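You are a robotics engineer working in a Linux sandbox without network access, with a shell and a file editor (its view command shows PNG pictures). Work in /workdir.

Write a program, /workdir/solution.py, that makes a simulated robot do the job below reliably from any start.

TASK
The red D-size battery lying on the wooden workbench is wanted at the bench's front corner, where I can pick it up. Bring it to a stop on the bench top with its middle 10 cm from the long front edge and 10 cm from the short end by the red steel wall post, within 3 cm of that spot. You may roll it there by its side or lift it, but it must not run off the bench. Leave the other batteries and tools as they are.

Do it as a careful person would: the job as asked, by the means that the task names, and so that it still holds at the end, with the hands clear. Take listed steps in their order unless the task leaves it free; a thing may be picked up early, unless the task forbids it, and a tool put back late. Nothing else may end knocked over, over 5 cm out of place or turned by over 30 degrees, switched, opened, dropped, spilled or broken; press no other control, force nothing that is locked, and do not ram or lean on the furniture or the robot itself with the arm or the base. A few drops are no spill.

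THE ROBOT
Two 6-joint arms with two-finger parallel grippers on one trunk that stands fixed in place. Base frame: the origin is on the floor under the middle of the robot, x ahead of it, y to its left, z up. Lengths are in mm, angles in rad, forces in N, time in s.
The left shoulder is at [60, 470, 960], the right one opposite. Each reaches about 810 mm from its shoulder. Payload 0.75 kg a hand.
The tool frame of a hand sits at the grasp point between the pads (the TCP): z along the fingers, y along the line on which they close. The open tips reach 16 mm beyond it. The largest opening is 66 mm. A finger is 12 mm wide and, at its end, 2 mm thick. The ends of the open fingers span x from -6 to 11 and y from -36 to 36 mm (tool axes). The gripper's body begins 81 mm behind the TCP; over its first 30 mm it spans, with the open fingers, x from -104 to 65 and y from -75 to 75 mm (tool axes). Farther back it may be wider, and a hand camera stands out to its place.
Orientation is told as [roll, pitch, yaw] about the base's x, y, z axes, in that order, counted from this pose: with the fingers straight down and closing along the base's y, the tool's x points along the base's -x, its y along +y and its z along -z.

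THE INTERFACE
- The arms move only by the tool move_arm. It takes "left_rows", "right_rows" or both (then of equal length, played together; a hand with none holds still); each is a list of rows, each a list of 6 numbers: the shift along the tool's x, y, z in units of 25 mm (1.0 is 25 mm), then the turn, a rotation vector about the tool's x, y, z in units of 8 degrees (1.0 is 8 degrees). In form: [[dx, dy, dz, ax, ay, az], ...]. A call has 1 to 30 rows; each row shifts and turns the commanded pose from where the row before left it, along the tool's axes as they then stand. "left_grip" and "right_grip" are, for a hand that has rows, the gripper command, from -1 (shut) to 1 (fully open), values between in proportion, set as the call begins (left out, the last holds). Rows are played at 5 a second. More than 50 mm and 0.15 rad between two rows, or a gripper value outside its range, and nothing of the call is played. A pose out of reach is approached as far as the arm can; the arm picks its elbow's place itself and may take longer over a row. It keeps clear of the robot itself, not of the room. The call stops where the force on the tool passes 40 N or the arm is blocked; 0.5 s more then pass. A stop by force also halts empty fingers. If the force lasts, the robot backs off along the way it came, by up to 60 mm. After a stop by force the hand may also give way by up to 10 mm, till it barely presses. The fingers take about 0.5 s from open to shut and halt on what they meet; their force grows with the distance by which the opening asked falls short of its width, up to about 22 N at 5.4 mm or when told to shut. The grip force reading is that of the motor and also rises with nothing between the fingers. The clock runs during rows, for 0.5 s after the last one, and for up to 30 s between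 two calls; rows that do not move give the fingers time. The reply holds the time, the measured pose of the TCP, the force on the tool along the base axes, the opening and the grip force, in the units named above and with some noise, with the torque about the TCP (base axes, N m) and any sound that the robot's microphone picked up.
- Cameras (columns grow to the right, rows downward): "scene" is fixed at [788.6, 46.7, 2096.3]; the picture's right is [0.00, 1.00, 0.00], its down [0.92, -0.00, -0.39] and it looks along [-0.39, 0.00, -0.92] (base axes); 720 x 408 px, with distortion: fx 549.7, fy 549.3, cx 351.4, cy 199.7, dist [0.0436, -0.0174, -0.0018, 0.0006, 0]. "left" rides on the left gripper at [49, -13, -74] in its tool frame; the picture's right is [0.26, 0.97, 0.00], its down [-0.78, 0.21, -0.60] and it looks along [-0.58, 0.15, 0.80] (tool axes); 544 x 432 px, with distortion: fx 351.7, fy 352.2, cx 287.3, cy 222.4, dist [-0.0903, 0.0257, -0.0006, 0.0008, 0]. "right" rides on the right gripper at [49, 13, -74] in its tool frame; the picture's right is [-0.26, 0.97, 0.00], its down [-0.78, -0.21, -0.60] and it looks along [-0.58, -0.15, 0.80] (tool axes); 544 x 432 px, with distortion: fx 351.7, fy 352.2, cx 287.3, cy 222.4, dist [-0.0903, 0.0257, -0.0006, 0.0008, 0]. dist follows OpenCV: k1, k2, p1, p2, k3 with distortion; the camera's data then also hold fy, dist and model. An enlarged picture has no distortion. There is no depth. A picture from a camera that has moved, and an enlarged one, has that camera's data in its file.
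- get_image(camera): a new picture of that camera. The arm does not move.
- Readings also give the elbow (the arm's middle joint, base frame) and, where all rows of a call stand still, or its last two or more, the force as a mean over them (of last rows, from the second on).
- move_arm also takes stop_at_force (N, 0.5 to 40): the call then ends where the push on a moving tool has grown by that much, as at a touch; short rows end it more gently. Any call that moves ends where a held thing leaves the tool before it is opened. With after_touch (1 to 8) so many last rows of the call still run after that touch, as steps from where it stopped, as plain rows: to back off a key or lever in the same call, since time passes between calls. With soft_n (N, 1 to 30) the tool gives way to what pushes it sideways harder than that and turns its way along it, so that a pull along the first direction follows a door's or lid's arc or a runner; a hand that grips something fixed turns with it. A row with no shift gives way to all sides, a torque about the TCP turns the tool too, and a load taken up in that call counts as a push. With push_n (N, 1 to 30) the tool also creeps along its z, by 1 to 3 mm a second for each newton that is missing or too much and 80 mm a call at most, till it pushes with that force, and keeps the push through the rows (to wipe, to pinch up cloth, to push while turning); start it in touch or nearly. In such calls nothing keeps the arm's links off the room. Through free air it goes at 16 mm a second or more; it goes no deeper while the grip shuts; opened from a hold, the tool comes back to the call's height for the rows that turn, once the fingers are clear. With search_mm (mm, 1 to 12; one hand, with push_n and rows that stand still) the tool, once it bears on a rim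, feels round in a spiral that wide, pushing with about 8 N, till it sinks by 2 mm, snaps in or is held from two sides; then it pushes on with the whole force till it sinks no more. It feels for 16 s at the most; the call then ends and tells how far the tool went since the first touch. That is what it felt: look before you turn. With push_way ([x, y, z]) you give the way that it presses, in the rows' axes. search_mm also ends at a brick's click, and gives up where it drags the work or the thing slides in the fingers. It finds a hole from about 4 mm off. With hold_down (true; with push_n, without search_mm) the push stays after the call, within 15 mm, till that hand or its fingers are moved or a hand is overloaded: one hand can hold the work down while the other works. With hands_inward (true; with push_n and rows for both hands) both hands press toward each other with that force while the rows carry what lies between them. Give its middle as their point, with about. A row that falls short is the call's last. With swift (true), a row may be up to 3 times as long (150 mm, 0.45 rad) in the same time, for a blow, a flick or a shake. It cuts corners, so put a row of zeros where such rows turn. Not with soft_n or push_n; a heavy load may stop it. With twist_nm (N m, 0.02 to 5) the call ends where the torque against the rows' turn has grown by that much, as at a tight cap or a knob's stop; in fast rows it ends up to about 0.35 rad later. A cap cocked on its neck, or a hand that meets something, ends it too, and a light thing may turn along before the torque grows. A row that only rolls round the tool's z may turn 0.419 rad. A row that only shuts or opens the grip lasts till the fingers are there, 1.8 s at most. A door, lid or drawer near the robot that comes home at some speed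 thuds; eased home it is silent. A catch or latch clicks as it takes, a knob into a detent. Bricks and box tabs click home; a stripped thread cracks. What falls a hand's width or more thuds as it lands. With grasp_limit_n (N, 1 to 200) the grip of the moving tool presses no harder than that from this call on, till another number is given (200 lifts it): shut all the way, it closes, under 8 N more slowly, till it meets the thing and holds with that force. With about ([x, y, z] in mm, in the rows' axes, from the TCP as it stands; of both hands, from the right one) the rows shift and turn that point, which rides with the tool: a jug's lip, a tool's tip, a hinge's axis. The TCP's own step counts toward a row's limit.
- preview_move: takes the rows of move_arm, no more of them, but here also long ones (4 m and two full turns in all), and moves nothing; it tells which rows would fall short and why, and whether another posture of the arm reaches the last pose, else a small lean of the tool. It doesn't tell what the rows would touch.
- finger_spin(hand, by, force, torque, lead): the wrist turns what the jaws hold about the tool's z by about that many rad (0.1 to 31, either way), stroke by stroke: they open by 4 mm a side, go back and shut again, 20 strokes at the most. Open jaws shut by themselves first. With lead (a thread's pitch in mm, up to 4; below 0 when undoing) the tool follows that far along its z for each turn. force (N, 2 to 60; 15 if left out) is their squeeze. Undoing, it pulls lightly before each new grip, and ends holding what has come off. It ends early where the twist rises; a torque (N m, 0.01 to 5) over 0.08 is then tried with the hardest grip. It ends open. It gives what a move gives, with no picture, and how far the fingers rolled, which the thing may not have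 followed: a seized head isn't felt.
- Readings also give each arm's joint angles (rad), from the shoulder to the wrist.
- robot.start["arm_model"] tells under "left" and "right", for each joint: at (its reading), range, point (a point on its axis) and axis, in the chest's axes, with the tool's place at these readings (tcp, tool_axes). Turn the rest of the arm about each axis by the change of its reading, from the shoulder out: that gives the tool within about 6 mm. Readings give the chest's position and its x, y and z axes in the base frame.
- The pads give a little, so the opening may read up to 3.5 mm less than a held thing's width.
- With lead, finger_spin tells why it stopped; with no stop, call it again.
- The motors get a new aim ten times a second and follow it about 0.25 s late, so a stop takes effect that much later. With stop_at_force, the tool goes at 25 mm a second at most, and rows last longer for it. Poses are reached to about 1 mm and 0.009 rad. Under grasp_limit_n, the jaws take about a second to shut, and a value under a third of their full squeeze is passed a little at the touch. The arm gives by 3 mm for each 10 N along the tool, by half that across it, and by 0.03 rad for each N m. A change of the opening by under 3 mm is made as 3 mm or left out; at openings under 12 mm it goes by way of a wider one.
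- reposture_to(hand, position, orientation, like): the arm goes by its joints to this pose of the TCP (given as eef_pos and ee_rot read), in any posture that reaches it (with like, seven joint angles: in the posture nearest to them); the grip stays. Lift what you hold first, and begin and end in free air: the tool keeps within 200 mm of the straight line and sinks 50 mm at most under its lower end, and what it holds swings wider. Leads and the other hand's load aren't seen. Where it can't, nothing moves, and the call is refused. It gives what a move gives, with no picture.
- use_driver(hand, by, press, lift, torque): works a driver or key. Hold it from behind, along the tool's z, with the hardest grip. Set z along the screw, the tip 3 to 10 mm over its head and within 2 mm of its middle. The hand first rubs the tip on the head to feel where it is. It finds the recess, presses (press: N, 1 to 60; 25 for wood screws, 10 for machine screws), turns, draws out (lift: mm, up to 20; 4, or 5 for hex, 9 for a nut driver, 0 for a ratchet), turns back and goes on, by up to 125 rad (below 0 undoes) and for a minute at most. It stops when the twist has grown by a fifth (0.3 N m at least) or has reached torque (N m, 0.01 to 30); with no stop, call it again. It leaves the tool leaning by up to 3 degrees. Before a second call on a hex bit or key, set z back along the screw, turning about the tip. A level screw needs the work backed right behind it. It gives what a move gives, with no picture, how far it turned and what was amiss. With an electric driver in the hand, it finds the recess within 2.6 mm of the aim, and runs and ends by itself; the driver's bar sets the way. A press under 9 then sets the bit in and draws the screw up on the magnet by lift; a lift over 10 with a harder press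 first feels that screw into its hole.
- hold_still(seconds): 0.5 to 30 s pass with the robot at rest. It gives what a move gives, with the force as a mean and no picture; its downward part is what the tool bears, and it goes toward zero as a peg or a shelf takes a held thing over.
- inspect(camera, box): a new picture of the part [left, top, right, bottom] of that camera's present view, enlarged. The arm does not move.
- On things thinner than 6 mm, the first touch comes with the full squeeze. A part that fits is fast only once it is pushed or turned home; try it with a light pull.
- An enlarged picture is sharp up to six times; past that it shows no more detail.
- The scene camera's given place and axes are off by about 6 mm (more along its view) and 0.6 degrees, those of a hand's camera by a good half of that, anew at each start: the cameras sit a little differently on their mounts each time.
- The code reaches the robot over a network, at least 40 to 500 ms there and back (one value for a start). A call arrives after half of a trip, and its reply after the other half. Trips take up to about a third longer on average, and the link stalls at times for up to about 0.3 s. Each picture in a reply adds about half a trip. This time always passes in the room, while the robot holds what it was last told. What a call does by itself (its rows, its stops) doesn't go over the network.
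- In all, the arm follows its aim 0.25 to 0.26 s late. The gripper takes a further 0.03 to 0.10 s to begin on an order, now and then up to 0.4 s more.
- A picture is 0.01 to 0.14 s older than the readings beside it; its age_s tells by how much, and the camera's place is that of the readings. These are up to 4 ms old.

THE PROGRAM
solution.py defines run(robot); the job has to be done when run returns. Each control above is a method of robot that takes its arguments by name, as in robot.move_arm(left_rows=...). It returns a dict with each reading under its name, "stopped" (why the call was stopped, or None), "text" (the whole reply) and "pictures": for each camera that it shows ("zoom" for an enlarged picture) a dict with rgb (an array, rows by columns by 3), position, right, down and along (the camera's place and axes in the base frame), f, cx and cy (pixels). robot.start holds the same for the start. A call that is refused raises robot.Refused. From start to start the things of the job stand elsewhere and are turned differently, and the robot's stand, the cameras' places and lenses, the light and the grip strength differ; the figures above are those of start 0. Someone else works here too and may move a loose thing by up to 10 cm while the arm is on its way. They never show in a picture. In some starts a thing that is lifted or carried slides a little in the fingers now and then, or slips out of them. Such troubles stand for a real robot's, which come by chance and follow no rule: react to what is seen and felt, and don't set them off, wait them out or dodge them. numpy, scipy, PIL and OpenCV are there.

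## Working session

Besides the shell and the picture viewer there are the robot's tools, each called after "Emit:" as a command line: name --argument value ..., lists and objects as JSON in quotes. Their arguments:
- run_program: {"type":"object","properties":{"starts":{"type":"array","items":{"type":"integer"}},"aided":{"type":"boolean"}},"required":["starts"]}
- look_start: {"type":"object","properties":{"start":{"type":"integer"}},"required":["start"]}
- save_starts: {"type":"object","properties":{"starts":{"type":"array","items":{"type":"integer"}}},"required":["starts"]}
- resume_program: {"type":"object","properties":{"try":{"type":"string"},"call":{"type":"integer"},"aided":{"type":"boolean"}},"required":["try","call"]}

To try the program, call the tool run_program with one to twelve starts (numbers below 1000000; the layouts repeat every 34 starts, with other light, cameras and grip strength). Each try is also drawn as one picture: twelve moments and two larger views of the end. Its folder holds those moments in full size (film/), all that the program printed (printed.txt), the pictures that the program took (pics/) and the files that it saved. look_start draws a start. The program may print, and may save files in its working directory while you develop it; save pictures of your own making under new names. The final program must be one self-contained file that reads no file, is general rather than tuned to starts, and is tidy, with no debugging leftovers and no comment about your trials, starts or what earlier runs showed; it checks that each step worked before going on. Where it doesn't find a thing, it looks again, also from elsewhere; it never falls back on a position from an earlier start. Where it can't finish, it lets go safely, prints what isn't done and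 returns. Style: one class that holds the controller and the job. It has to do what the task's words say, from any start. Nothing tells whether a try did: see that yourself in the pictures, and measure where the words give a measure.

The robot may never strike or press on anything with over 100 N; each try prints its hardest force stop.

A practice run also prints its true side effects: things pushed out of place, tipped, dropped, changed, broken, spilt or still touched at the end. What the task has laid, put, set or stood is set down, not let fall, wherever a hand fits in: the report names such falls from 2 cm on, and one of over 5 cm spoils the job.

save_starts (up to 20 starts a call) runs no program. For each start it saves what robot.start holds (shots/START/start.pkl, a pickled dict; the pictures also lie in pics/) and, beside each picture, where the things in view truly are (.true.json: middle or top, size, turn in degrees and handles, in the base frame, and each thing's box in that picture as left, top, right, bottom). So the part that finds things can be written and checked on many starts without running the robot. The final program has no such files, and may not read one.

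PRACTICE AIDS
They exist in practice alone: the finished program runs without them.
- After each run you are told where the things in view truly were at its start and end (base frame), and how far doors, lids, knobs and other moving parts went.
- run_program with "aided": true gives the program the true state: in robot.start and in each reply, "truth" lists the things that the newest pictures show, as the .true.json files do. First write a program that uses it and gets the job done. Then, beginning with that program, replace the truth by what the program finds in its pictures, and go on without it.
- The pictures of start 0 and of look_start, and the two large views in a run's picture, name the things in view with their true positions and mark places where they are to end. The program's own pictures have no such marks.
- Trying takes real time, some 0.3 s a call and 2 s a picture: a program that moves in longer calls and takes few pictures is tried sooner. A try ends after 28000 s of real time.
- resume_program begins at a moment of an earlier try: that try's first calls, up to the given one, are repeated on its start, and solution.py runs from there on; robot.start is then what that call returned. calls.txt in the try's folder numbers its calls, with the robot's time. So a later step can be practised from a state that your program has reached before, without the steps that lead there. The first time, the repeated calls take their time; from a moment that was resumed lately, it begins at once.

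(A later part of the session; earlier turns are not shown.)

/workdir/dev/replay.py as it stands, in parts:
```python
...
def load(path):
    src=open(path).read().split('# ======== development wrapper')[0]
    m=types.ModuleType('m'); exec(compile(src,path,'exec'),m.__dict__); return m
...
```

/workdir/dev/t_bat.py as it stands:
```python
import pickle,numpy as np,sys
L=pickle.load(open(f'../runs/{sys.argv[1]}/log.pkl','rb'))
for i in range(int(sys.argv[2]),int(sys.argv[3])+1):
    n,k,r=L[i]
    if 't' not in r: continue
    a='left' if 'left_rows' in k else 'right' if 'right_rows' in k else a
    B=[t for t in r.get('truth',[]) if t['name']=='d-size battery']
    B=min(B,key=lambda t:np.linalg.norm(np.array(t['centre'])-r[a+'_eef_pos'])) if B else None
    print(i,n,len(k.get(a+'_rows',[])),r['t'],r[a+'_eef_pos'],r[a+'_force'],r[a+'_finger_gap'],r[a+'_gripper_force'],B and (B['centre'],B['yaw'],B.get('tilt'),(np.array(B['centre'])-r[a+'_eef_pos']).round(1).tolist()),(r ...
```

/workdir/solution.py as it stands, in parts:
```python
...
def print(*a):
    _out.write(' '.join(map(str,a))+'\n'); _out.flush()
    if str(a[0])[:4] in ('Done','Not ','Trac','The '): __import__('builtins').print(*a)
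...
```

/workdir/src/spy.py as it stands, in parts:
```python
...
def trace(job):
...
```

Emit:
run_program --starts '[24,25,27,28,31,32,33]' --aided true

```text
start 24: the program ran to its end; ended at 252 s after 94 calls; force stops 0; side effects: none; picture: runs/017_start24/film.png
truly, at the start (base frame, mm): d-size battery middle [454.0, 26.0, 946.0], turned -113.0 degrees; battery tester minus contact middle [552.0, 82.0, 957.0], slid to -0.0 (shut 0.0, open 8.0); battery tester middle [595.0, 70.0, 948.0], turned -45.0 degrees; battery tester test button middle [653.0, 55.0, 967.0], slid to -0.0 (shut 0.0, open 4.0); d-size battery middle [649.0, 265.0, 950.0], turned -45.0 degrees
truly, at the end (base frame, mm): d-size battery middle [375.0, -81.0, 946.0], turned -98.0 degrees
truly, parts that move: battery tester minus contact slides from 0 (shut) to 8 (open) mm: -0 at the start, -0 to -0 on the way, -0 at the end; battery tester test button slides from 0 (shut) to 4 (open) mm: -0 at the start, -0 to -0 on the way, -0 at the end; left nail slides from 0 (shut) to 26 (open) mm: 0 at the start, 0 to 0 on the way, 0 at the end; middle nail slides from 0 (shut) to 26 (open) mm: 0 at the start, 0 to 0 on the way, 0 at the end
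Done: the battery rests 4 mm from the spot; the hands are clear.

start 25: the program ran to its end; ended at 198 s after 86 calls; force stops 0; side effects: none; picture: runs/017_start25/film.png
truly, at the start (base frame, mm): d-size battery middle [553.0, 19.0, 946.0], turned 128.0 degrees; battery tester minus contact middle [649.0, 56.0, 957.0], slid to -0.0 (shut 0.0, open 8.0)
truly, at the end (base frame, mm): d-size battery middle [408.0, -52.0, 946.0], turned 129.0 degrees
truly, parts that move: battery tester minus contact slides from 0 (shut) to 8 (open) mm: -0 at the start, -0 to -0 on the way, -0 at the end; battery tester test button slides from 0 (shut) to 4 (open) mm: -0 at the start, -0 to -0 on the way, -0 at the end; left nail slides from 0 (shut) to 26 (open) mm: 0 at the start, 0 to 0 on the way, 0 at the end; middle nail slides from 0 (shut) to 26 (open) mm: 0 at the start, 0 to 0 on the way, 0 at the end; right nail slides from 0 (shut) to 26 (open) mm: 0 at the start, 0 to 0 on the way, 0 at the end
Done: the battery rests 1 mm from the spot; the hands are clear.

start 27: the program ran to its end; ended at 131 s after 57 calls; force stops 0; side effects: none; picture: runs/017_start27/film.png
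truly, at the start (base frame, mm): d-size battery middle [420.0, 23.0, 946.0], turned 75.0 degrees; battery tester minus contact middle [599.0, 60.0, 957.0], slid to -0.0 (shut 0.0, open 8.0); battery tester middle [642.0, 48.0, 948.0], turned -45.0 degrees; battery tester test button middle [700.0, 33.0, 967.0], slid to -0.0 (shut 0.0, open 4.0)
truly, at the end (base frame, mm): d-size battery middle [407.0, -50.0, 946.0], turned 74.0 degrees
truly, parts that move: battery tester minus contact slides from 0 (shut) to 8 (open) mm: -0 at the start, -0 to -0 on the way, -0 at the end; battery tester test button slides from 0 (shut) to 4 (open) mm: -0 at the start, -0 to -0 on the way, -0 at the end; left nail slides from 0 (shut) to 26 (open) mm: 0 at the start, 0 to 0 on the way, 0 at the end
Done: the battery rests 3 mm from the spot; the hands are clear.

start 28: the program ran to its end; ended at 138 s after 61 calls; force stops 0; side effects: none; picture: runs/017_start28/film.png
truly, at the start (base frame, mm): d-size battery middle [481.0, -11.0, 946.0], turned 24.0 degrees; battery tester minus contact middle [572.0, -39.0, 957.0], slid to -0.0 (shut 0.0, open 8.0); battery tester middle [614.0, -50.0, 948.0], turned -45.0 degrees; battery tester test button middle [672.0, -66.0, 967.0], slid to -0.0 (shut 0.0, open 4.0)
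truly, at the end (base frame, mm): d-size battery middle [405.0, -120.0, 946.0], turned 23.0 degrees
truly, parts that move: battery tester minus contact slides from 0 (shut) to 8 (open) mm: -0 at the start, -0 to -0 on the way, -0 at the end; battery tester test button slides from 0 (shut) to 4 (open) mm: -0 at the start, -0 to -0 on the way, -0 at the end; left nail slides from 0 (shut) to 26 (open) mm: 0 at the start, 0 to 0 on the way, 0 at the end; middle nail slides from 0 (shut) to 26 (open) mm: 0 at the start, 0 to 0 on the way, 0 at the end
Done: the battery rests 2 mm from the spot; the hands are clear.

start 31: the program ran to its end; ended at 180 s after 74 calls; force stops 1, the hardest at 40 N; side effects: none; picture: runs/017_start31/film.png
truly, at the start (base frame, mm): d-size battery middle [370.0, 271.0, 946.0], turned 24.0 degrees; battery tester minus contact middle [431.0, 347.0, 957.0], slid to -0.0 (shut 0.0, open 8.0); battery tester middle [470.0, 369.0, 948.0], turned 0.0 degrees; battery tester test button middle [522.0, 399.0, 967.0], slid to -0.0 (shut 0.0, open 4.0); d-size battery middle [370.0, 545.0, 950.0], turned 0.0 degrees; d-size battery middle [370.0, 600.0, 950.0], turned 0.0 degrees; battery tray middle [408.0, 577.0, 937.0], turned -90.0 degrees; d-size battery middle [445.0, 600.0, 950.0], turned 0.0 degrees
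truly, at the end (base frame, mm): d-size battery middle [377.0, 207.0, 946.0], turned -19.0 degrees; battery tester minus contact middle [431.0, 347.0, 957.0], slid to -0.0 (shut 0.0, open 8.0); battery tester middle [470.0, 369.0, 948.0], turned 0.0 degrees; battery tester test button middle [522.0, 399.0, 967.0], slid to -0.0 (shut 0.0, open 4.0); battery tray middle [408.0, 577.0, 937.0], turned -90.0 degrees
truly, parts that move: battery tester minus contact slides from 0 (shut) to 8 (open) mm: -0 at the start, -0 to -0 on the way, -0 at the end; battery tester test button slides from 0 (shut) to 4 (open) mm: -0 at the start, -0 to -0 on the way, -0 at the end; left nail slides from 0 (shut) to 26 (open) mm: 0 at the start, 0 to 0 on the way, 0 at the end; middle nail slides from 0 (shut) to 26 (open) mm: 0 at the start, 0 to 0 on the way, 0 at the end
solution.py:910: RuntimeWarning: invalid value encountered in arccos
  wrap('_plan',lambda r,b:f"{r.arm.name} cost {r.cost:.0f} gap {r.gap} tilt {np.degrees(np.arccos(-r.grip[1][2,2])):.0f} roll {np.degrees(np.arcsin(r.grip[1][2,1])):.0f} skew {(np.degrees(r.heading-b.yaw)+90)%180-90:.0f} grip {r.grip[0]} q {np.degrees(J._inverse(r.arm,r.grip))} place {J._on_bench(r.place[0])} via {J._on_bench(r.route[1][0])}")
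Done: the battery rests 7 mm from the spot; the hands are clear.

start 32: the program ran to its end; ended at 141 s after 68 calls; force stops 0; side effects: none; picture: runs/017_start32/film.png
truly, at the start (base frame, mm): d-size battery middle [320.0, 278.0, 946.0], turned 92.0 degrees; battery tester minus contact middle [385.0, 448.0, 957.0], slid to -0.0 (shut 0.0, open 8.0); battery tester middle [424.0, 470.0, 948.0], turned 0.0 degrees; battery tester test button middle [476.0, 500.0, 967.0], slid to -0.0 (shut 0.0, open 4.0); d-size battery middle [324.0, 646.0, 950.0], turned 0.0 degrees; d-size battery middle [324.0, 701.0, 950.0], turned 0.0 degrees
truly, at the end (base frame, mm): d-size battery middle [368.0, 201.0, 946.0], turned 92.0 degrees; battery tester middle [424.0, 470.0, 948.0], turned 0.0 degrees; battery tester test button middle [476.0, 500.0, 967.0], slid to -0.0 (shut 0.0, open 4.0); battery tray middle [362.0, 678.0, 937.0], turned -90.0 degrees; d-size battery middle [399.0, 701.0, 950.0], turned 0.0 degrees
truly, parts that move: battery tester minus contact slides from 0 (shut) to 8 (open) mm: -0 at the start, -0 to -0 on the way, -0 at the end; battery tester test button slides from 0 (shut) to 4 (open) mm: -0 at the start, -0 to -0 on the way, -0 at the end; left nail slides from 0 (shut) to 26 (open) mm: 0 at the start, 0 to 0 on the way, 0 at the end
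Done: the battery rests 5 mm from the spot; the hands are clear.

start 33: the program ran to its end; ended at 205 s after 81 calls; force stops 0; side effects: none; picture: runs/017_start33/film.png
truly, at the start (base frame, mm): d-size battery middle [508.0, 91.0, 946.0], turned -94.0 degrees; battery tester minus contact middle [549.0, 10.0, 957.0], slid to -0.0 (shut 0.0, open 8.0); battery tester middle [592.0, -2.0, 948.0], turned -45.0 degrees; battery tester test button middle [650.0, -18.0, 967.0], slid to -0.0 (shut 0.0, open 4.0)
truly, at the end (base frame, mm): d-size battery middle [371.0, -87.0, 946.0], turned -79.0 degrees
truly, parts that move: battery tester minus contact slides from 0 (shut) to 8 (open) mm: -0 at the start, -0 to -0 on the way, -0 at the end; battery tester test button slides from 0 (shut) to 4 (open) mm: -0 at the start, -0 to -0 on the way, -0 at the end; left nail slides from 0 (shut) to 26 (open) mm: 0 at the start, 0 to 0 on the way, 0 at the end; middle nail slides from 0 (shut) to 26 (open) mm: 0 at the start, 0 to 0 on the way, 0 at the end
Done: the battery rests 1 mm from the spot; the hands are clear.
```

```bash
cd /workdir && python dev/score.py 017
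```

```text
017_start24 yaw -45.0 from [ 82. 239.] 292 to  [102. 107.] MISS 8 grips 1 ['rT', 'lT'] calls 95 stops 0 | Done: the battery rests 4 mm from the spot; the hands are cl
017_start25 yaw -45.0 from [157. 255.] 173 to  [105. 102.] MISS 5 grips 1 ['rT', 'lT'] calls 87 stops 0 | Done: the battery rests 1 mm from the spot; the hands are cl
017_start27 yaw -45.0 from [ 61. 163.] 120 to  [104. 103.] MISS 4 grips 1 ['rT'] calls 58 stops 0 | Done: the battery rests 3 mm from the spot; the hands are cl
017_start28 yaw -45.0 from [ 78. 232.] 69 to  [101. 101.] MISS 2 grips 1 ['rT'] calls 62 stops 0 | Done: the battery rests 2 mm from the spot; the hands are cl
017_start31 yaw 0.0 from [100. 171.] 24 to  [107. 107.] MISS 10 grips 1 ['lT'] calls 75 stops 1 | Done: the battery rests 7 mm from the spot; the hands are cl
017_start32 yaw 0.0 from [ 50. 178.] 92 to  [ 98. 101.] MISS 2 grips 1 ['lT'] calls 69 stops 0 | Done: the battery rests 5 mm from the spot; the hands are cl
017_start33 yaw -45.0 from [ 75. 323.] 311 to  [104. 100.] MISS 4 grips 1 ['rT', 'lT'] calls 82 stops 0 | Done: the battery rests 1 mm from the spot; the hands are cl
```

```bash
cd /workdir && cat runs/017_start31/trace.txt | cut -c1-220; cd dev; python t_bat.py 017_start31 24 62; echo; grep -v _set_gap ../runs/017_start24/trace.txt | cut -c1-220
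```

```text
[  4     7s cpu 0.2] _battery_in scene [378.2 268.4 953.5] uv [ 98.7 208.9  33.5] yaw 24 fit 0.14 white 355 truth (array([370., 271., 946.]), 24.0)
[  4     7s cpu 0.5] _find_bench [271.1  58.9 937. ] -1.5 {'scene': array([0.2, 0.2], dtype=float32)}
[ 25    71s cpu 0.8] _match_grain 724 across 0
[ 25    71s cpu 2.3] _fit_hand left True zero [ 0.   0.1  0.3  0.7 -1.7  0.1] mount [-0.1 -0.7  4.4] [-0.1 -0.6  0. ] shoulder [0. 0. 0.] level 928.7
[ 25    71s cpu 3.2] _measure_corner [279.2 102.4 928.7] 0.5 shift [ 8.1 43.6 -8.2] goal [378.3 203.3 928.7]
[ 25    71s cpu 1.2] _plan left cost 3 gap 66.0 tilt 0 roll 0 skew 0 grip [386.3 312.  948.7] q [-25.8  15.5  95.2   0.   69.3 -49.6] place [100. 100.  20.] via [104.5 154.3  38. ]
[ 28    85s cpu 0.2] _battery_in left [376.3 273.4 945.3] uv [ 98.6 170.2  16.5] yaw 24 fit 0.20 white 320 truth (array([370., 271., 946.]), 24.0)
[ 28    85s cpu 1.4] _plan left cost 4 gap 66.0 tilt 0 roll 0 skew 0 grip [376.3 273.4 948.7] q [-31.9  17.3  92.9  -0.   69.8 -56.3] place [100. 100.  20.] via [ 99.3 135.1  38. ]
[ 30    92s cpu 0.2] _battery_in left None
[ 32    97s cpu 0.0] _battery_in left None
[ 34   101s cpu 0.2] _battery_in left None
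[ 36   104s cpu 0.2] _battery_in left [324.9 312.2 945. ] uv [ 47.5 209.4  16.3] yaw 342 fit 0.42 white 338 truth (array([319., 311., 947.]), -18.0)
[ 36   104s cpu 1.1] _plan left cost 1 gap 66.0 tilt 0 roll 0 skew 0 grip [324.9 312.2 948.7] q [-30.8   5.9 106.8   0.   67.3 -12.5] place [100. 100.  20.] via [ 73.8 154.7  38. ]
[ 38   110s cpu 0.2] _battery_in left [324.7 312.4 945.2] uv [ 47.3 209.6  16.5] yaw 342 fit 0.14 white 327 truth (array([319., 311., 947.]), -18.0)
[ 38   110s cpu 1.2] _plan left cost -4 gap 66.0 tilt nan roll 0 skew 0 grip [324.7 312.4 948.7] q [-30.8   5.8 106.8   0.   67.3 -12.9] place [100. 100.  20.] via [ 73.7 154.8  38. ]
[ 38   110s cpu 0.0] _set_gap 66 -> 65.9
[ 39   113s cpu 0.0] _glide True to h=58 err [0.4 0.4 0.4] 0.3 gap 65.9
[ 40   113s cpu 0.0] _still_there True
[ 41   116s cpu 0.0] _glide True to h=30 err [-1.   0.2  0.3] 0.4 gap 65.9
[ 42   118s cpu 0.0] _glide True to h=20 err [-0.1 -0.4  0. ] 0.5 gap 65.9
[ 43   120s cpu 0.0] _set_gap 0 -> 30.2
[ 44   121s cpu 0.0] _glide True to h=38 err [-1.1  1.  -4.4] 1.0 gap 30.2
[ 46   125s cpu 0.0] _glide True to h=38 err [ 1.2 -0.6  1.4] 0.4 gap 28.7
[ 47   128s cpu 0.0] _glide True to h=38 err [0.6 1.8 1.9] 0.6 gap 28.3
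[ 48   130s cpu 0.0] _glide True to h=26 err [ 1.7 -1.8 13.9] 1.1 gap 28.3
   !! 49 stopped in row 9 (left hand): the force on the tool passed its limit at 40 N (the readings are from after the stop); the commanded pose is now the measured one 
[ 49   133s cpu 0.0] _glide False to h=26 err [ 2.8 -2.1 10.3] 1.9 gap 30.6
[ 50   135s cpu 0.0] _glide True to h=26 err [ 2.8 -2.  10.4] 1.9 gap 30.6
[ 51   138s cpu 0.0] _glide True to h=26 err [ 2.6 -1.9 10.4] 1.8 gap 30.4
[ 52   139s cpu 0.0] _set_gap 34 -> 34.4
[ 53   140s cpu 0.0] _set_gap 38 -> 36.9
[ 54   142s cpu 0.0] _set_gap 41 -> 40.7
[ 55   144s cpu 0.0] _set_gap 44 -> 44.3
[ 56   146s cpu 0.0] _set_gap 48 -> 47.9
[ 57   147s cpu 0.0] _set_gap 52 -> 51.5
[ 58   149s cpu 0.0] _set_gap 66 -> 65.5
[ 60   154s cpu 0.0] _glide True to h=67 err [-2.  -1.9 -6. ] 1.4 gap 65.5
[ 60   154s cpu 0.0] _set_gap 66 -> 65.5
[ 61   154s cpu 0.2] _battery_in left [382.5 209.1 944.8] uv [104.2 105.8  16.1] yaw 341 fit 0.29 white 309 truth (array([377., 207., 946.]), -19.0)
[ 63   157s cpu 0.1] _battery_in left [382.5 209.1 944.8] uv [104.2 105.7  16.1] yaw 341 fit 0.30 white 320 truth (array([377., 207., 946.]), -19.0)
[ 66   162s cpu 0.1] _battery_in scene [391.6 247.1 945.2] uv [113.6 143.7  16.5] yaw 340 fit 0.16 white 360 truth (array([377., 207., 946.]), -19.0)
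[ 66   162s cpu 1.0] _plan left cost 1 gap 66.0 tilt 0 roll 0 skew 0 grip [391.6 247.1 948.7] q [-33.9  22.1  86.4   0.   71.6 -14. ] place [100. 100.  20.] via [106.8 121.8  38. ]
[ 69   171s cpu 0.1] _battery_in left [382.7 208.9 944.9] uv [104.4 105.6  16.2] yaw 341 fit 0.19 white 267 truth (array([377., 207., 946.]), -19.0)
[ 71   174s cpu 0.1] _battery_in left [382.7 208.9 944.9] uv [104.4 105.6  16.2] yaw 341 fit 0.19 white 270 truth (array([377., 207., 946.]), -19.0)
[ 74   179s cpu 0.1] _battery_in scene [391.6 247.2 945.2] uv [113.6 143.8  16.5] yaw 340 fit 0.12 white 365 truth (array([377., 207., 946.]), -19.0)
Done: the battery rests 7 mm from the spot; the hands are clear.
24 move_arm 22 70.7 [374.5, 155.4, 1053.1] [-4.3, 4.7, -0.5] 65.9 0.2 ([370.0, 271.0, 946.0], 24.0, 0, [-4.5, 115.6, -107.1])  
26 move_arm 30 82.2 [382.1, 282.0, 1060.3] [12.7, -8.4, 4.4] 65.9 0.0 ([370.0, 271.0, 946.0], 24.0, 0, [-12.1, -11.0, -114.3])  
27 move_arm 10 85.0 [381.9, 312.4, 1045.2] [15.9, -8.8, 5.6] 65.9 0.1 ([370.0, 271.0, 946.0], 24.0, 0, [-11.9, -41.4, -99.2])  
29 move_arm 18 91.6 [370.2, 274.6, 1002.5] [0.6, 0.2, 6.7] 65.9 0.2 ([319.0, 311.0, 947.0], -18.0, 59, [-51.2, 36.4, -55.5])  
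31 move_arm 17 96.6 [369.9, 274.6, 1044.4] [-12.5, 7.8, -7.4] 65.9 0.1 ([319.0, 311.0, 947.0], -18.0, 59, [-50.9, 36.4, -97.4])  
33 move_arm 14 100.8 [369.9, 273.0, 1090.1] [-13.2, 9.1, -10.8] 65.9 0.0 ([319.0, 311.0, 947.0], -18.0, 59, [-50.9, 38.0, -143.1])  
35 move_arm 8 104.1 [324.4, 314.9, 1090.1] [14.0, -8.9, 8.1] 65.9 0.0 ([319.0, 311.0, 947.0], -18.0, 59, [-5.4, -3.9, -143.1])  
37 move_arm 15 109.8 [320.0, 313.3, 1002.7] [2.2, -0.3, 6.5] 65.9 0.1 ([319.0, 311.0, 947.0], -18.0, 59, [-1.0, -2.3, -55.7])  
39 move_arm 4 113.4 [320.0, 313.0, 988.9] [2.8, 0.6, 7.8] 65.9 0.1 ([319.0, 311.0, 947.0], -18.0, 59, [-1.0, -2.0, -41.9])  
41 move_arm 6 116.1 [318.8, 312.7, 960.8] [1.9, -0.5, 7.6] 65.9 0.0 ([319.0, 311.0, 947.0], -18.0, 59, [0.2, -1.7, -13.8])  
42 move_arm 5 117.9 [319.7, 312.1, 950.5] [1.2, -0.6, 7.0] 65.9 0.0 ([319.0, 311.0, 947.0], -18.0, 59, [-0.7, -1.1, -3.5])  
43 move_arm 2 119.7 [319.9, 312.6, 949.6] [0.4, 0.0, 6.4] 30.2 23.6 ([319.0, 310.0, 946.0], -18.0, 59, [-0.9, -2.6, -3.6])  
44 move_arm 4 121.3 [318.6, 313.5, 964.1] [-0.3, -0.6, -11.7] 30.2 24.0 ([318.0, 311.0, 961.0], -18.0, 59, [-0.6, -2.5, -3.1])  
45 move_arm 9 124.0 [346.7, 259.0, 971.6] [-12.1, 10.5, -6.4] 28.7 23.8 ([346.0, 256.0, 948.0], -18.0, 58, [-0.7, -3.0, -23.6])  
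46 move_arm 2 125.2 [347.7, 257.9, 969.9] [2.1, 0.1, 7.2] 28.7 23.9 ([347.0, 255.0, 946.0], -18.0, 58, [-0.7, -2.9, -23.9])  
47 move_arm 9 128.0 [373.9, 206.1, 970.4] [-12.7, 13.5, -1.0] 28.3 24.1 ([373.0, 203.0, 946.0], -18.0, 58, [-0.9, -3.1, -24.4])  
48 move_arm 8 130.4 [375.6, 204.3, 970.5] [5.2, -3.2, 32.2] 28.3 24.7 ([374.0, 201.0, 946.0], -18.0, 58, [-1.6, -3.3, -24.5])  
49 move_arm 9 133.0 [376.7, 204.0, 966.8] [5.3, -5.0, 4.3] 30.6 24.0 ([375.0, 201.0, 946.0], -18.0, 58, [-1.7, -3.0, -20.8]) stopped in row 9 (left hand): the force on the tool passed its limit a 
50 move_arm 7 135.2 [376.7, 204.1, 966.9] [-5.6, 6.0, 9.8] 30.6 23.9 ([375.0, 201.0, 946.0], -18.0, 58, [-1.7, -3.1, -20.9])  
51 move_arm 7 137.5 [376.5, 204.2, 966.9] [1.2, 0.3, 20.7] 30.4 23.9 ([374.0, 201.0, 946.0], -18.0, 57, [-2.5, -3.2, -20.9])  
52 move_arm 2 138.8 [371.6, 207.2, 947.6] [3.6, -2.8, 8.4] 34.4 0.0 ([376.0, 204.0, 946.0], -19.0, 63, [4.4, -3.2, -1.6])  
53 move_arm 2 140.4 [372.0, 207.7, 947.6] [6.5, -3.6, 5.7] 36.9 0.0 ([376.0, 206.0, 946.0], -19.0, 71, [4.0, -1.7, -1.6])  
54 move_arm 2 142.1 [372.3, 208.2, 947.7] [3.8, -2.9, 3.4] 40.7 0.1 ([377.0, 207.0, 946.0], -19.0, 75, [4.7, -1.2, -1.7])  
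55 move_arm 2 143.8 [372.7, 208.7, 947.7] [7.6, -5.5, 4.2] 44.3 0.0 ([377.0, 207.0, 946.0], -19.0, 75, [4.3, -1.7, -1.7])  
56 move_arm 2 145.5 [373.2, 209.3, 947.5] [3.4, -2.2, 4.0] 47.9 0.1 ([377.0, 207.0, 946.0], -19.0, 75, [3.8, -2.3, -1.5])  
57 move_arm 2 147.3 [373.6, 209.8, 947.5] [4.3, -1.5, 2.8] 51.5 0.0 ([377.0, 207.0, 946.0], -19.0, 75, [3.4, -2.8, -1.5])  
58 move_arm 2 149.2 [374.6, 210.5, 947.9] [6.7, -4.9, 3.3] 65.5 0.0 ([377.0, 207.0, 946.0], -19.0, 75, [2.4, -3.5, -1.9])  
59 hold_still 0 150.7 [374.6, 210.5, 947.9] [7.2, -4.7, 3.4] 65.5 0.1 ([377.0, 207.0, 946.0], -19.0, 75, [2.4, -3.5, -1.9])  
60 move_arm 10 153.5 [372.8, 207.9, 992.1] [0.1, 1.1, -9.8] 65.5 0.1 ([377.0, 207.0, 946.0], -19.0, 75, [4.2, -0.9, -46.1])  
62 hold_still 0 156.6 [372.8, 207.9, 992.1] [0.2, 1.5, -10.6] 65.5 0.0 ([377.0, 207.0, 946.0], -19.0, 75, [4.2, -0.9, -46.1])  

[  4    13s cpu 0.2] _battery_in scene [437.7  28.3 940.4] uv [ 83.8 238.9  20.4] yaw 247 fit 0.31 white 371 truth (array([454.,  26., 946.]), -113.0)
[  4    13s cpu 0.5] _find_bench [210.6 -80.4 923.9] -45.0 {'scene': array([0.2, 0.1], dtype=float32)}
[ 28    79s cpu 0.9] _match_grain 920 across 0
[ 28    79s cpu 2.3] _fit_hand right True zero [ 0.  -0.1  0.2  0.6  0.7 -0.9] mount [-1.9  2.3  4.7] [-0.  -0.2  0. ] shoulder [0. 0. 0.] level 929.7
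[ 28    79s cpu 3.3] _measure_corner [225.5 -85.8 929.7] -44.25 shift [14.9 -5.5  5.8] goal [366.9 -84.  929.7]
[ 28    79s cpu 1.1] _plan right cost 9 gap 66.0 tilt 30 roll 0 skew 0 grip [452.7  22.9 953.1] q [ 48.5  50.5  45.   11.   56.4 -22.4] place [100.  100.   23.4] via [ 93.4 168.2  41.4]
[ 31    92s cpu 0.3] _battery_in right [451.1  29.  944.6] uv [ 81.4 239.6  14.9] yaw 245 fit 0.82 white 407 truth (array([454.,  26., 946.]), -113.0)
[ 31    92s cpu 1.0] _plan right cost 9 gap 66.0 tilt 30 roll 0 skew 0 grip [451.1  29.  953.1] q [ 49.5  51.1  43.8   9.2  56.3 -18.6] place [100.  100.   23.4] via [ 90.7 169.8  41.4]
[ 33    97s cpu 0.6] _battery_in right None
[ 35   101s cpu 0.3] _battery_in right [477.6 107.6 945.3] uv [ 45.6 314.4  15.5] yaw 247 fit 0.64 white 373 truth (array([481., 103., 947.]), -113.0)
[ 35   101s cpu 1.1] _plan left cost 69 gap 44 tilt 38 roll 0 skew 0 grip [481.5 116.7 953.1] q [-27.1  49.3  50.1 -38.6  80.2  92.7] place [ 94.1 108.1  23.4] via [ 68.1 215.9  41.4]
[ 56   164s cpu 2.3] _match_grain 4114 across 2628
[ 56   164s cpu 7.0] _fit_hand left True zero [-0.1 -0.2 -0.   0.5  1.   4.3] mount [-1.7  1.4 -0.1] [0.4 0.3 0.7] shoulder [-2.8  0.7 -0.6] level 929.7
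[ 60   187s cpu 0.2] _battery_in left [474.4  99.6 945.2] uv [ 48.9 306.5  15.5] yaw 248 fit 0.36 white 376 truth (array([481., 103., 947.]), -113.0)
[ 60   187s cpu 1.1] _plan left cost 48 gap 44 tilt 38 roll 0 skew 0 grip [478.1 108.9 953.1] q [-28.   49.3  49.9 -38.6  78.9  90.8] place [ 93.9 107.9  23.4] via [ 69.5 211.8  41.4]
[ 62   190s cpu 0.2] _battery_in left [474.9  99.3 945.2] uv [ 49.4 306.7  15.5] yaw 249 fit 0.38 white 372 truth (array([481., 103., 947.]), -113.0)
[ 62   190s cpu 1.2] _plan left cost 47 gap 44 tilt 38 roll 0 skew 0 grip [478.5 108.7 953.1] q [-28.   49.3  49.9 -38.6  78.7  90.6] place [ 93.9 107.9  23.4] via [ 69.7 211.9  41.4]
[ 64   195s cpu 0.0] _glide True to h=61 err [0.4 0.5 1.8] 0.3 gap 44.0
[ 65   195s cpu 0.0] _still_there True
[ 66   198s cpu 0.0] _glide True to h=33 err [ 0.7  0.2 -0.8] 0.3 gap 44.0
[ 67   200s cpu 0.0] _glide True to h=23 err [-1.1 -0.6  1.1] 0.5 gap 44.0
[ 72   207s cpu 0.0] _glide True to h=41 err [ 0.2 -0.1  3. ] 0.4 gap 31.9
[ 73   211s cpu 0.0] _glide True to h=41 err [ 1.9  0.3 -2.8] 0.3 gap 31.9
[ 75   216s cpu 0.0] _glide True to h=41 err [-0.5  0.8 -2.9] 0.6 gap 31.7
[ 76   218s cpu 0.0] _glide True to h=31 err [0.3 0.7 0.8] 0.4 gap 31.7
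[ 77   220s cpu 0.0] _glide True to h=28 err [-2.  -0.6 -0.2] 0.1 gap 31.7
[ 78   221s cpu 0.0] _glide True to h=24 err [-1.  -1.6 -0.1] 0.4 gap 31.7
[ 86   234s cpu 0.0] _glide True to h=73 err [-0.   1.1  4.7] 0.4 gap 51.7
[ 88   235s cpu 0.2] _battery_in left [370.3 -81.2 945. ] uv [100.4 104.3  15.2] yaw 263 fit 0.39 white 392 truth (array([375., -81., 946.]), -98.0)
[ 90   238s cpu 0.2] _battery_in left [370.3 -81.4 944.8] uv [100.6 104.2  15.1] yaw 263 fit 0.38 white 390 truth (array([375., -81., 946.]), -98.0)
[ 94   250s cpu 0.2] _battery_in scene [372.6 -84.8 946.2] uv [104.6 103.4  16.5] yaw 263 fit 0.33 white 374 truth (array([375., -81., 946.]), -98.0)
Done: the battery rests 4 mm from the spot; the hands are clear.
```

```bash
cd /workdir/dev && cat replay.py; python - <<'P'
import pickle,numpy as np,cv2,glob,re
L=pickle.load(open('../runs/017_start31/log.pkl','rb'))
im=np.asarray(L[3][2]['pictures']['scene']['rgb'],np.uint8)
cv2.imwrite('/workdir/dev/s31.png',cv2.resize(im,None,fx=1.6,fy=1.6)[...,::-1])
for d in sorted(glob.glob('../runs/01[03457]*')):
    try: tr=open(d+'/trace.txt').read()
    except Exception: continue
    m=re.search(r'shift (\[.*?\])',tr)
    g=re.findall(r'_glide \w+ to h=(\d+) err \[(.*?)\].*gap (\d+)',tr)
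    held=[(int(h),float(e.split()[2])) for h,e,gap in g if 24<int(gap)<40]
    print(d[8:],m and m.group(1),held)
P
```

```text
"""Replay a logged try through the code that made it, stopping at a call."""
import pickle, sys, types, numpy as np
np.set_printoptions(suppress=True, linewidth=220, precision=2)
class Stop(Exception): pass
class Fake:
    class Refused(Exception): pass
    def __init__(s, log, stop): s.log=log; s.start=log[0][2]; s.i=0; s.stop=stop
    def __getattr__(s,n):
        def f(**kw):
            s.i+=1
            if s.i>s.stop or s.i>=len(s.log): raise Stop
            assert s.log[s.i][0]==n,(s.i,n,s.log[s.i][0])
            return s.log[s.i][2]
        return f
def load(path):
    src=open(path).read().split('# ======== development wrapper')[0]
    m=types.ModuleType('m'); exec(compile(src,path,'exec'),m.__dict__); return m
def replay(run, stop, code=None):
    log=pickle.load(open(f'/workdir/runs/{run}/log.pkl','rb'))
    m=load(code or f'/workdir/runs/{run}/solution.py')
    job=m.BatteryJob(Fake(log,stop))
    try: job.run()
    except Stop: pass
    return job,m,log
010_start1 [ 17.8 -15.4  14.8] [(41, 0.5), (41, -6.7), (29, 2.3), (19, 6.4), (19, 3.3), (19, 2.3), (41, 3.4), (41, -6.5), (29, 5.4), (18, 2.1), (41, -0.1), (41, -0.1), (41, -0.2), (33, -3.6), (23, 2.5)]
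010_start13 [14.4 13.1 15.3] [(40, 3.5), (40, -2.3), (40, 3.0), (28, 3.7), (17, 2.0)]
010_start17 [-14.5  13.1   7.4] [(40, 2.3), (39, -0.1), (39, 2.9), (39, -2.0), (33, 1.1), (23, 3.7), (23, 2.3)]
010_start2 [-0.5  0.5 -4.1] [(38, 0.4), (38, 1.8), (38, -0.6), (29, -0.7), (19, 1.8)]
010_start23 [ 6.  21.6  7.1] [(37, 2.3), (37, 2.5), (37, -2.7), (29, -0.4), (19, 2.6)]
010_start3 [10.6 -1.6 12.1] [(41, 2.5), (41, -0.8), (41, 0.9), (34, 1.1), (23, 2.0)]
013_start11 [2.2 8.5 1.5] [(41, -3.5), (41, 0.8), (41, -2.3), (30, 2.4), (20, 2.6)]
013_start16 [-7.9 14.1 -3.4] [(41, -4.2), (41, -2.3), (41, -1.6), (30, 2.0), (20, 8.2), (20, 9.1)]
013_start21 [ 2.6  7.8 -8.9] [(41, 2.0), (41, 0.0), (41, 1.6), (32, 0.7), (22, 2.1)]
013_start26 [19.1 11.2 -0.6] [(41, 0.9), (41, 0.4), (41, -1.3), (33, 1.2), (22, 3.0), (22, 3.0)]
013_start29 [ 1.9 -9.9 -5.6] [(45, 0.6), (41, 0.7), (41, -2.8), (41, 2.1), (32, 1.1), (21, 3.4), (21, 2.8)]
013_start30 [7.8 1.4 3.4] [(45, 0.1), (45, 2.0), (45, 1.1), (35, 5.2), (24, 1.7)]
014_start10 [-2.1 -1.4  4.9] [(41, -4.3), (41, 0.5), (41, -1.6), (31, 2.2), (29, -3.7), (21, 4.0)]
014_start4 [-10.4  12.6  -2.5] [(40, -2.7), (40, 2.0), (40, -2.2), (28, 2.6), (27, 0.7), (24, -0.6), (19, 2.0)]
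014_start6 [ 11.3   3.6 -10.9] [(41, -3.0), (41, 0.6), (41, -2.1), (31, -1.0), (26, 0.7), (23, 1.1)]
014_start7 [10.5 -5.9 -7.6] [(41, -0.2), (41, -2.1), (41, 1.0), (30, 2.2), (28, -1.1), (23, 1.4), (20, 2.2)]
014_start8 [ 3.4 11.3 -0.5] [(41, 1.1), (41, -0.3), (41, 1.0), (31, 2.8), (30, 0.4), (26, -1.1), (21, 2.7)]
014_start9 [-4.9 18.7 -4.5] [(38, -2.4), (38, 1.8), (38, -0.2), (24, 2.4), (22, -0.8), (17, 3.5), (17, 3.4)]
015_start12 [17.5  5.5 -1.2] [(38, -2.1), (38, 0.8), (38, -1.0), (26, 0.7), (23, 0.6), (19, 0.1)]
015_start14 [ -0.7   0.  -11.4] []
015_start15 [ 7.1  6.4 -4.2] [(41, -0.5), (41, -0.9), (41, 1.7), (30, 1.6), (27, 0.4), (24, 0.9), (21, 2.3)]
015_start18 [-9.9  0.7 -1. ] [(41, -0.3), (41, 0.1), (41, 0.6), (30, 2.0), (28, -0.3), (23, 1.3), (21, 3.3)]
015_start19 [  4.1 -13.5   1.9] [(41, -3.8), (41, 0.4), (41, 1.2), (29, 2.5), (28, -0.5), (23, 0.6), (20, 1.3)]
015_start20 [-10.5  -7.3  -7. ] [(41, -0.1), (41, 2.2), (41, 0.7), (32, 1.1), (29, -0.4), (24, 0.1)]
015_start22 [-5.  7.  2.] [(41, -4.2), (41, 1.2), (41, -2.7), (30, 2.7), (29, 0.2), (25, -1.3), (20, 3.5)]
017_start24 [14.9 -5.5  5.8] [(41, 3.0), (41, -2.8), (41, -2.9), (31, 0.8), (28, -0.2), (24, -0.1)]
017_start25 [19.9  7.6 10.4] [(41, 1.2), (41, 0.1), (41, -0.3), (31, 0.1), (27, 0.0), (23, 1.2)]
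017_start27 [ 0.  17.7 -3.5] [(41, -3.1), (41, 2.1), (41, 0.9), (30, -0.6), (25, 1.0), (22, 1.0)]
017_start28 [-4.2 12.  -3.1] [(41, -0.0), (41, 0.8), (41, 2.4), (31, 1.7), (29, -0.5), (25, 1.2), (22, 1.5)]
017_start31 [ 8.1 43.6 -8.2] [(38, -4.4), (38, 1.4), (38, 1.9), (26, 13.9), (26, 10.3), (26, 10.4), (26, 10.4)]
017_start32 [13.8 41.7 -7. ] [(38, -3.5), (38, 1.5), (38, -0.9), (26, 1.6), (24, -1.7), (18, 1.5)]
017_start33 [-7.7 -1.6  2.1] [(41, -3.2), (41, -3.7), (41, -1.1), (27, -0.1), (23, 0.6), (19, 2.3), (18, 3.3)]
```

View /workdir/dev/s31.png

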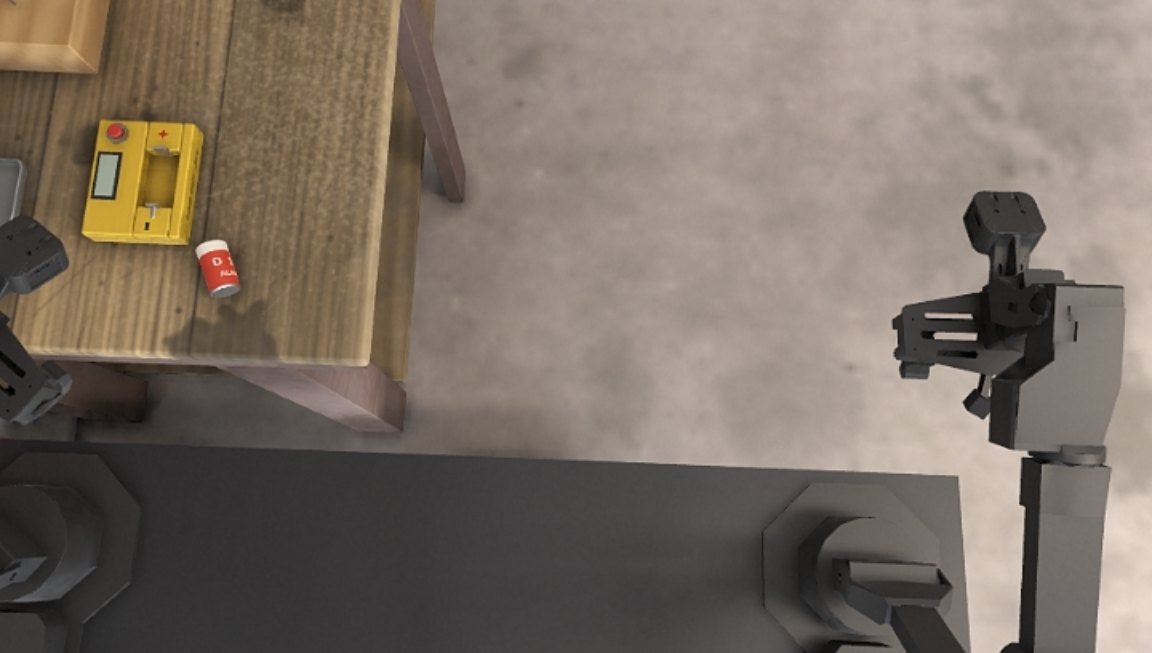

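```bash
cd /workdir && grep -h -B3 "_still_there" runs/01[3457]*/trace.txt | grep _plan | sed 's/.*_plan//' | cut -c1-60 | sort | uniq -c | sort -k4 | awk '{print $2,$5,$6,$7,$8,$9,$10,$11,$12}' | sort | uniq -c; awk 'length>110' src/main.py | wc -l; awk 'length>120' src/main.py | wc -l; cp src/main.py src/main_v2.py
```

```text
      1 left gap 44 tilt 38 roll 0 skew 0
      3 left gap 66.0 tilt 0 roll 0 skew 0
      1 left gap 66.0 tilt 10 roll 0 skew 0
      5 left gap 66.0 tilt 30 roll 0 skew 0
      1 left gap 66.0 tilt 45 roll 0 skew 0
      1 left gap 66.0 tilt nan roll 0 skew 0
      1 right gap 66.0 tilt 20 roll 0 skew 0
      4 right gap 66.0 tilt 30 roll 0 skew 0
      2 right gap 66.0 tilt 38 roll 0 skew 0
      1 right gap 66.0 tilt 45 roll 0 skew -0
16
4
```

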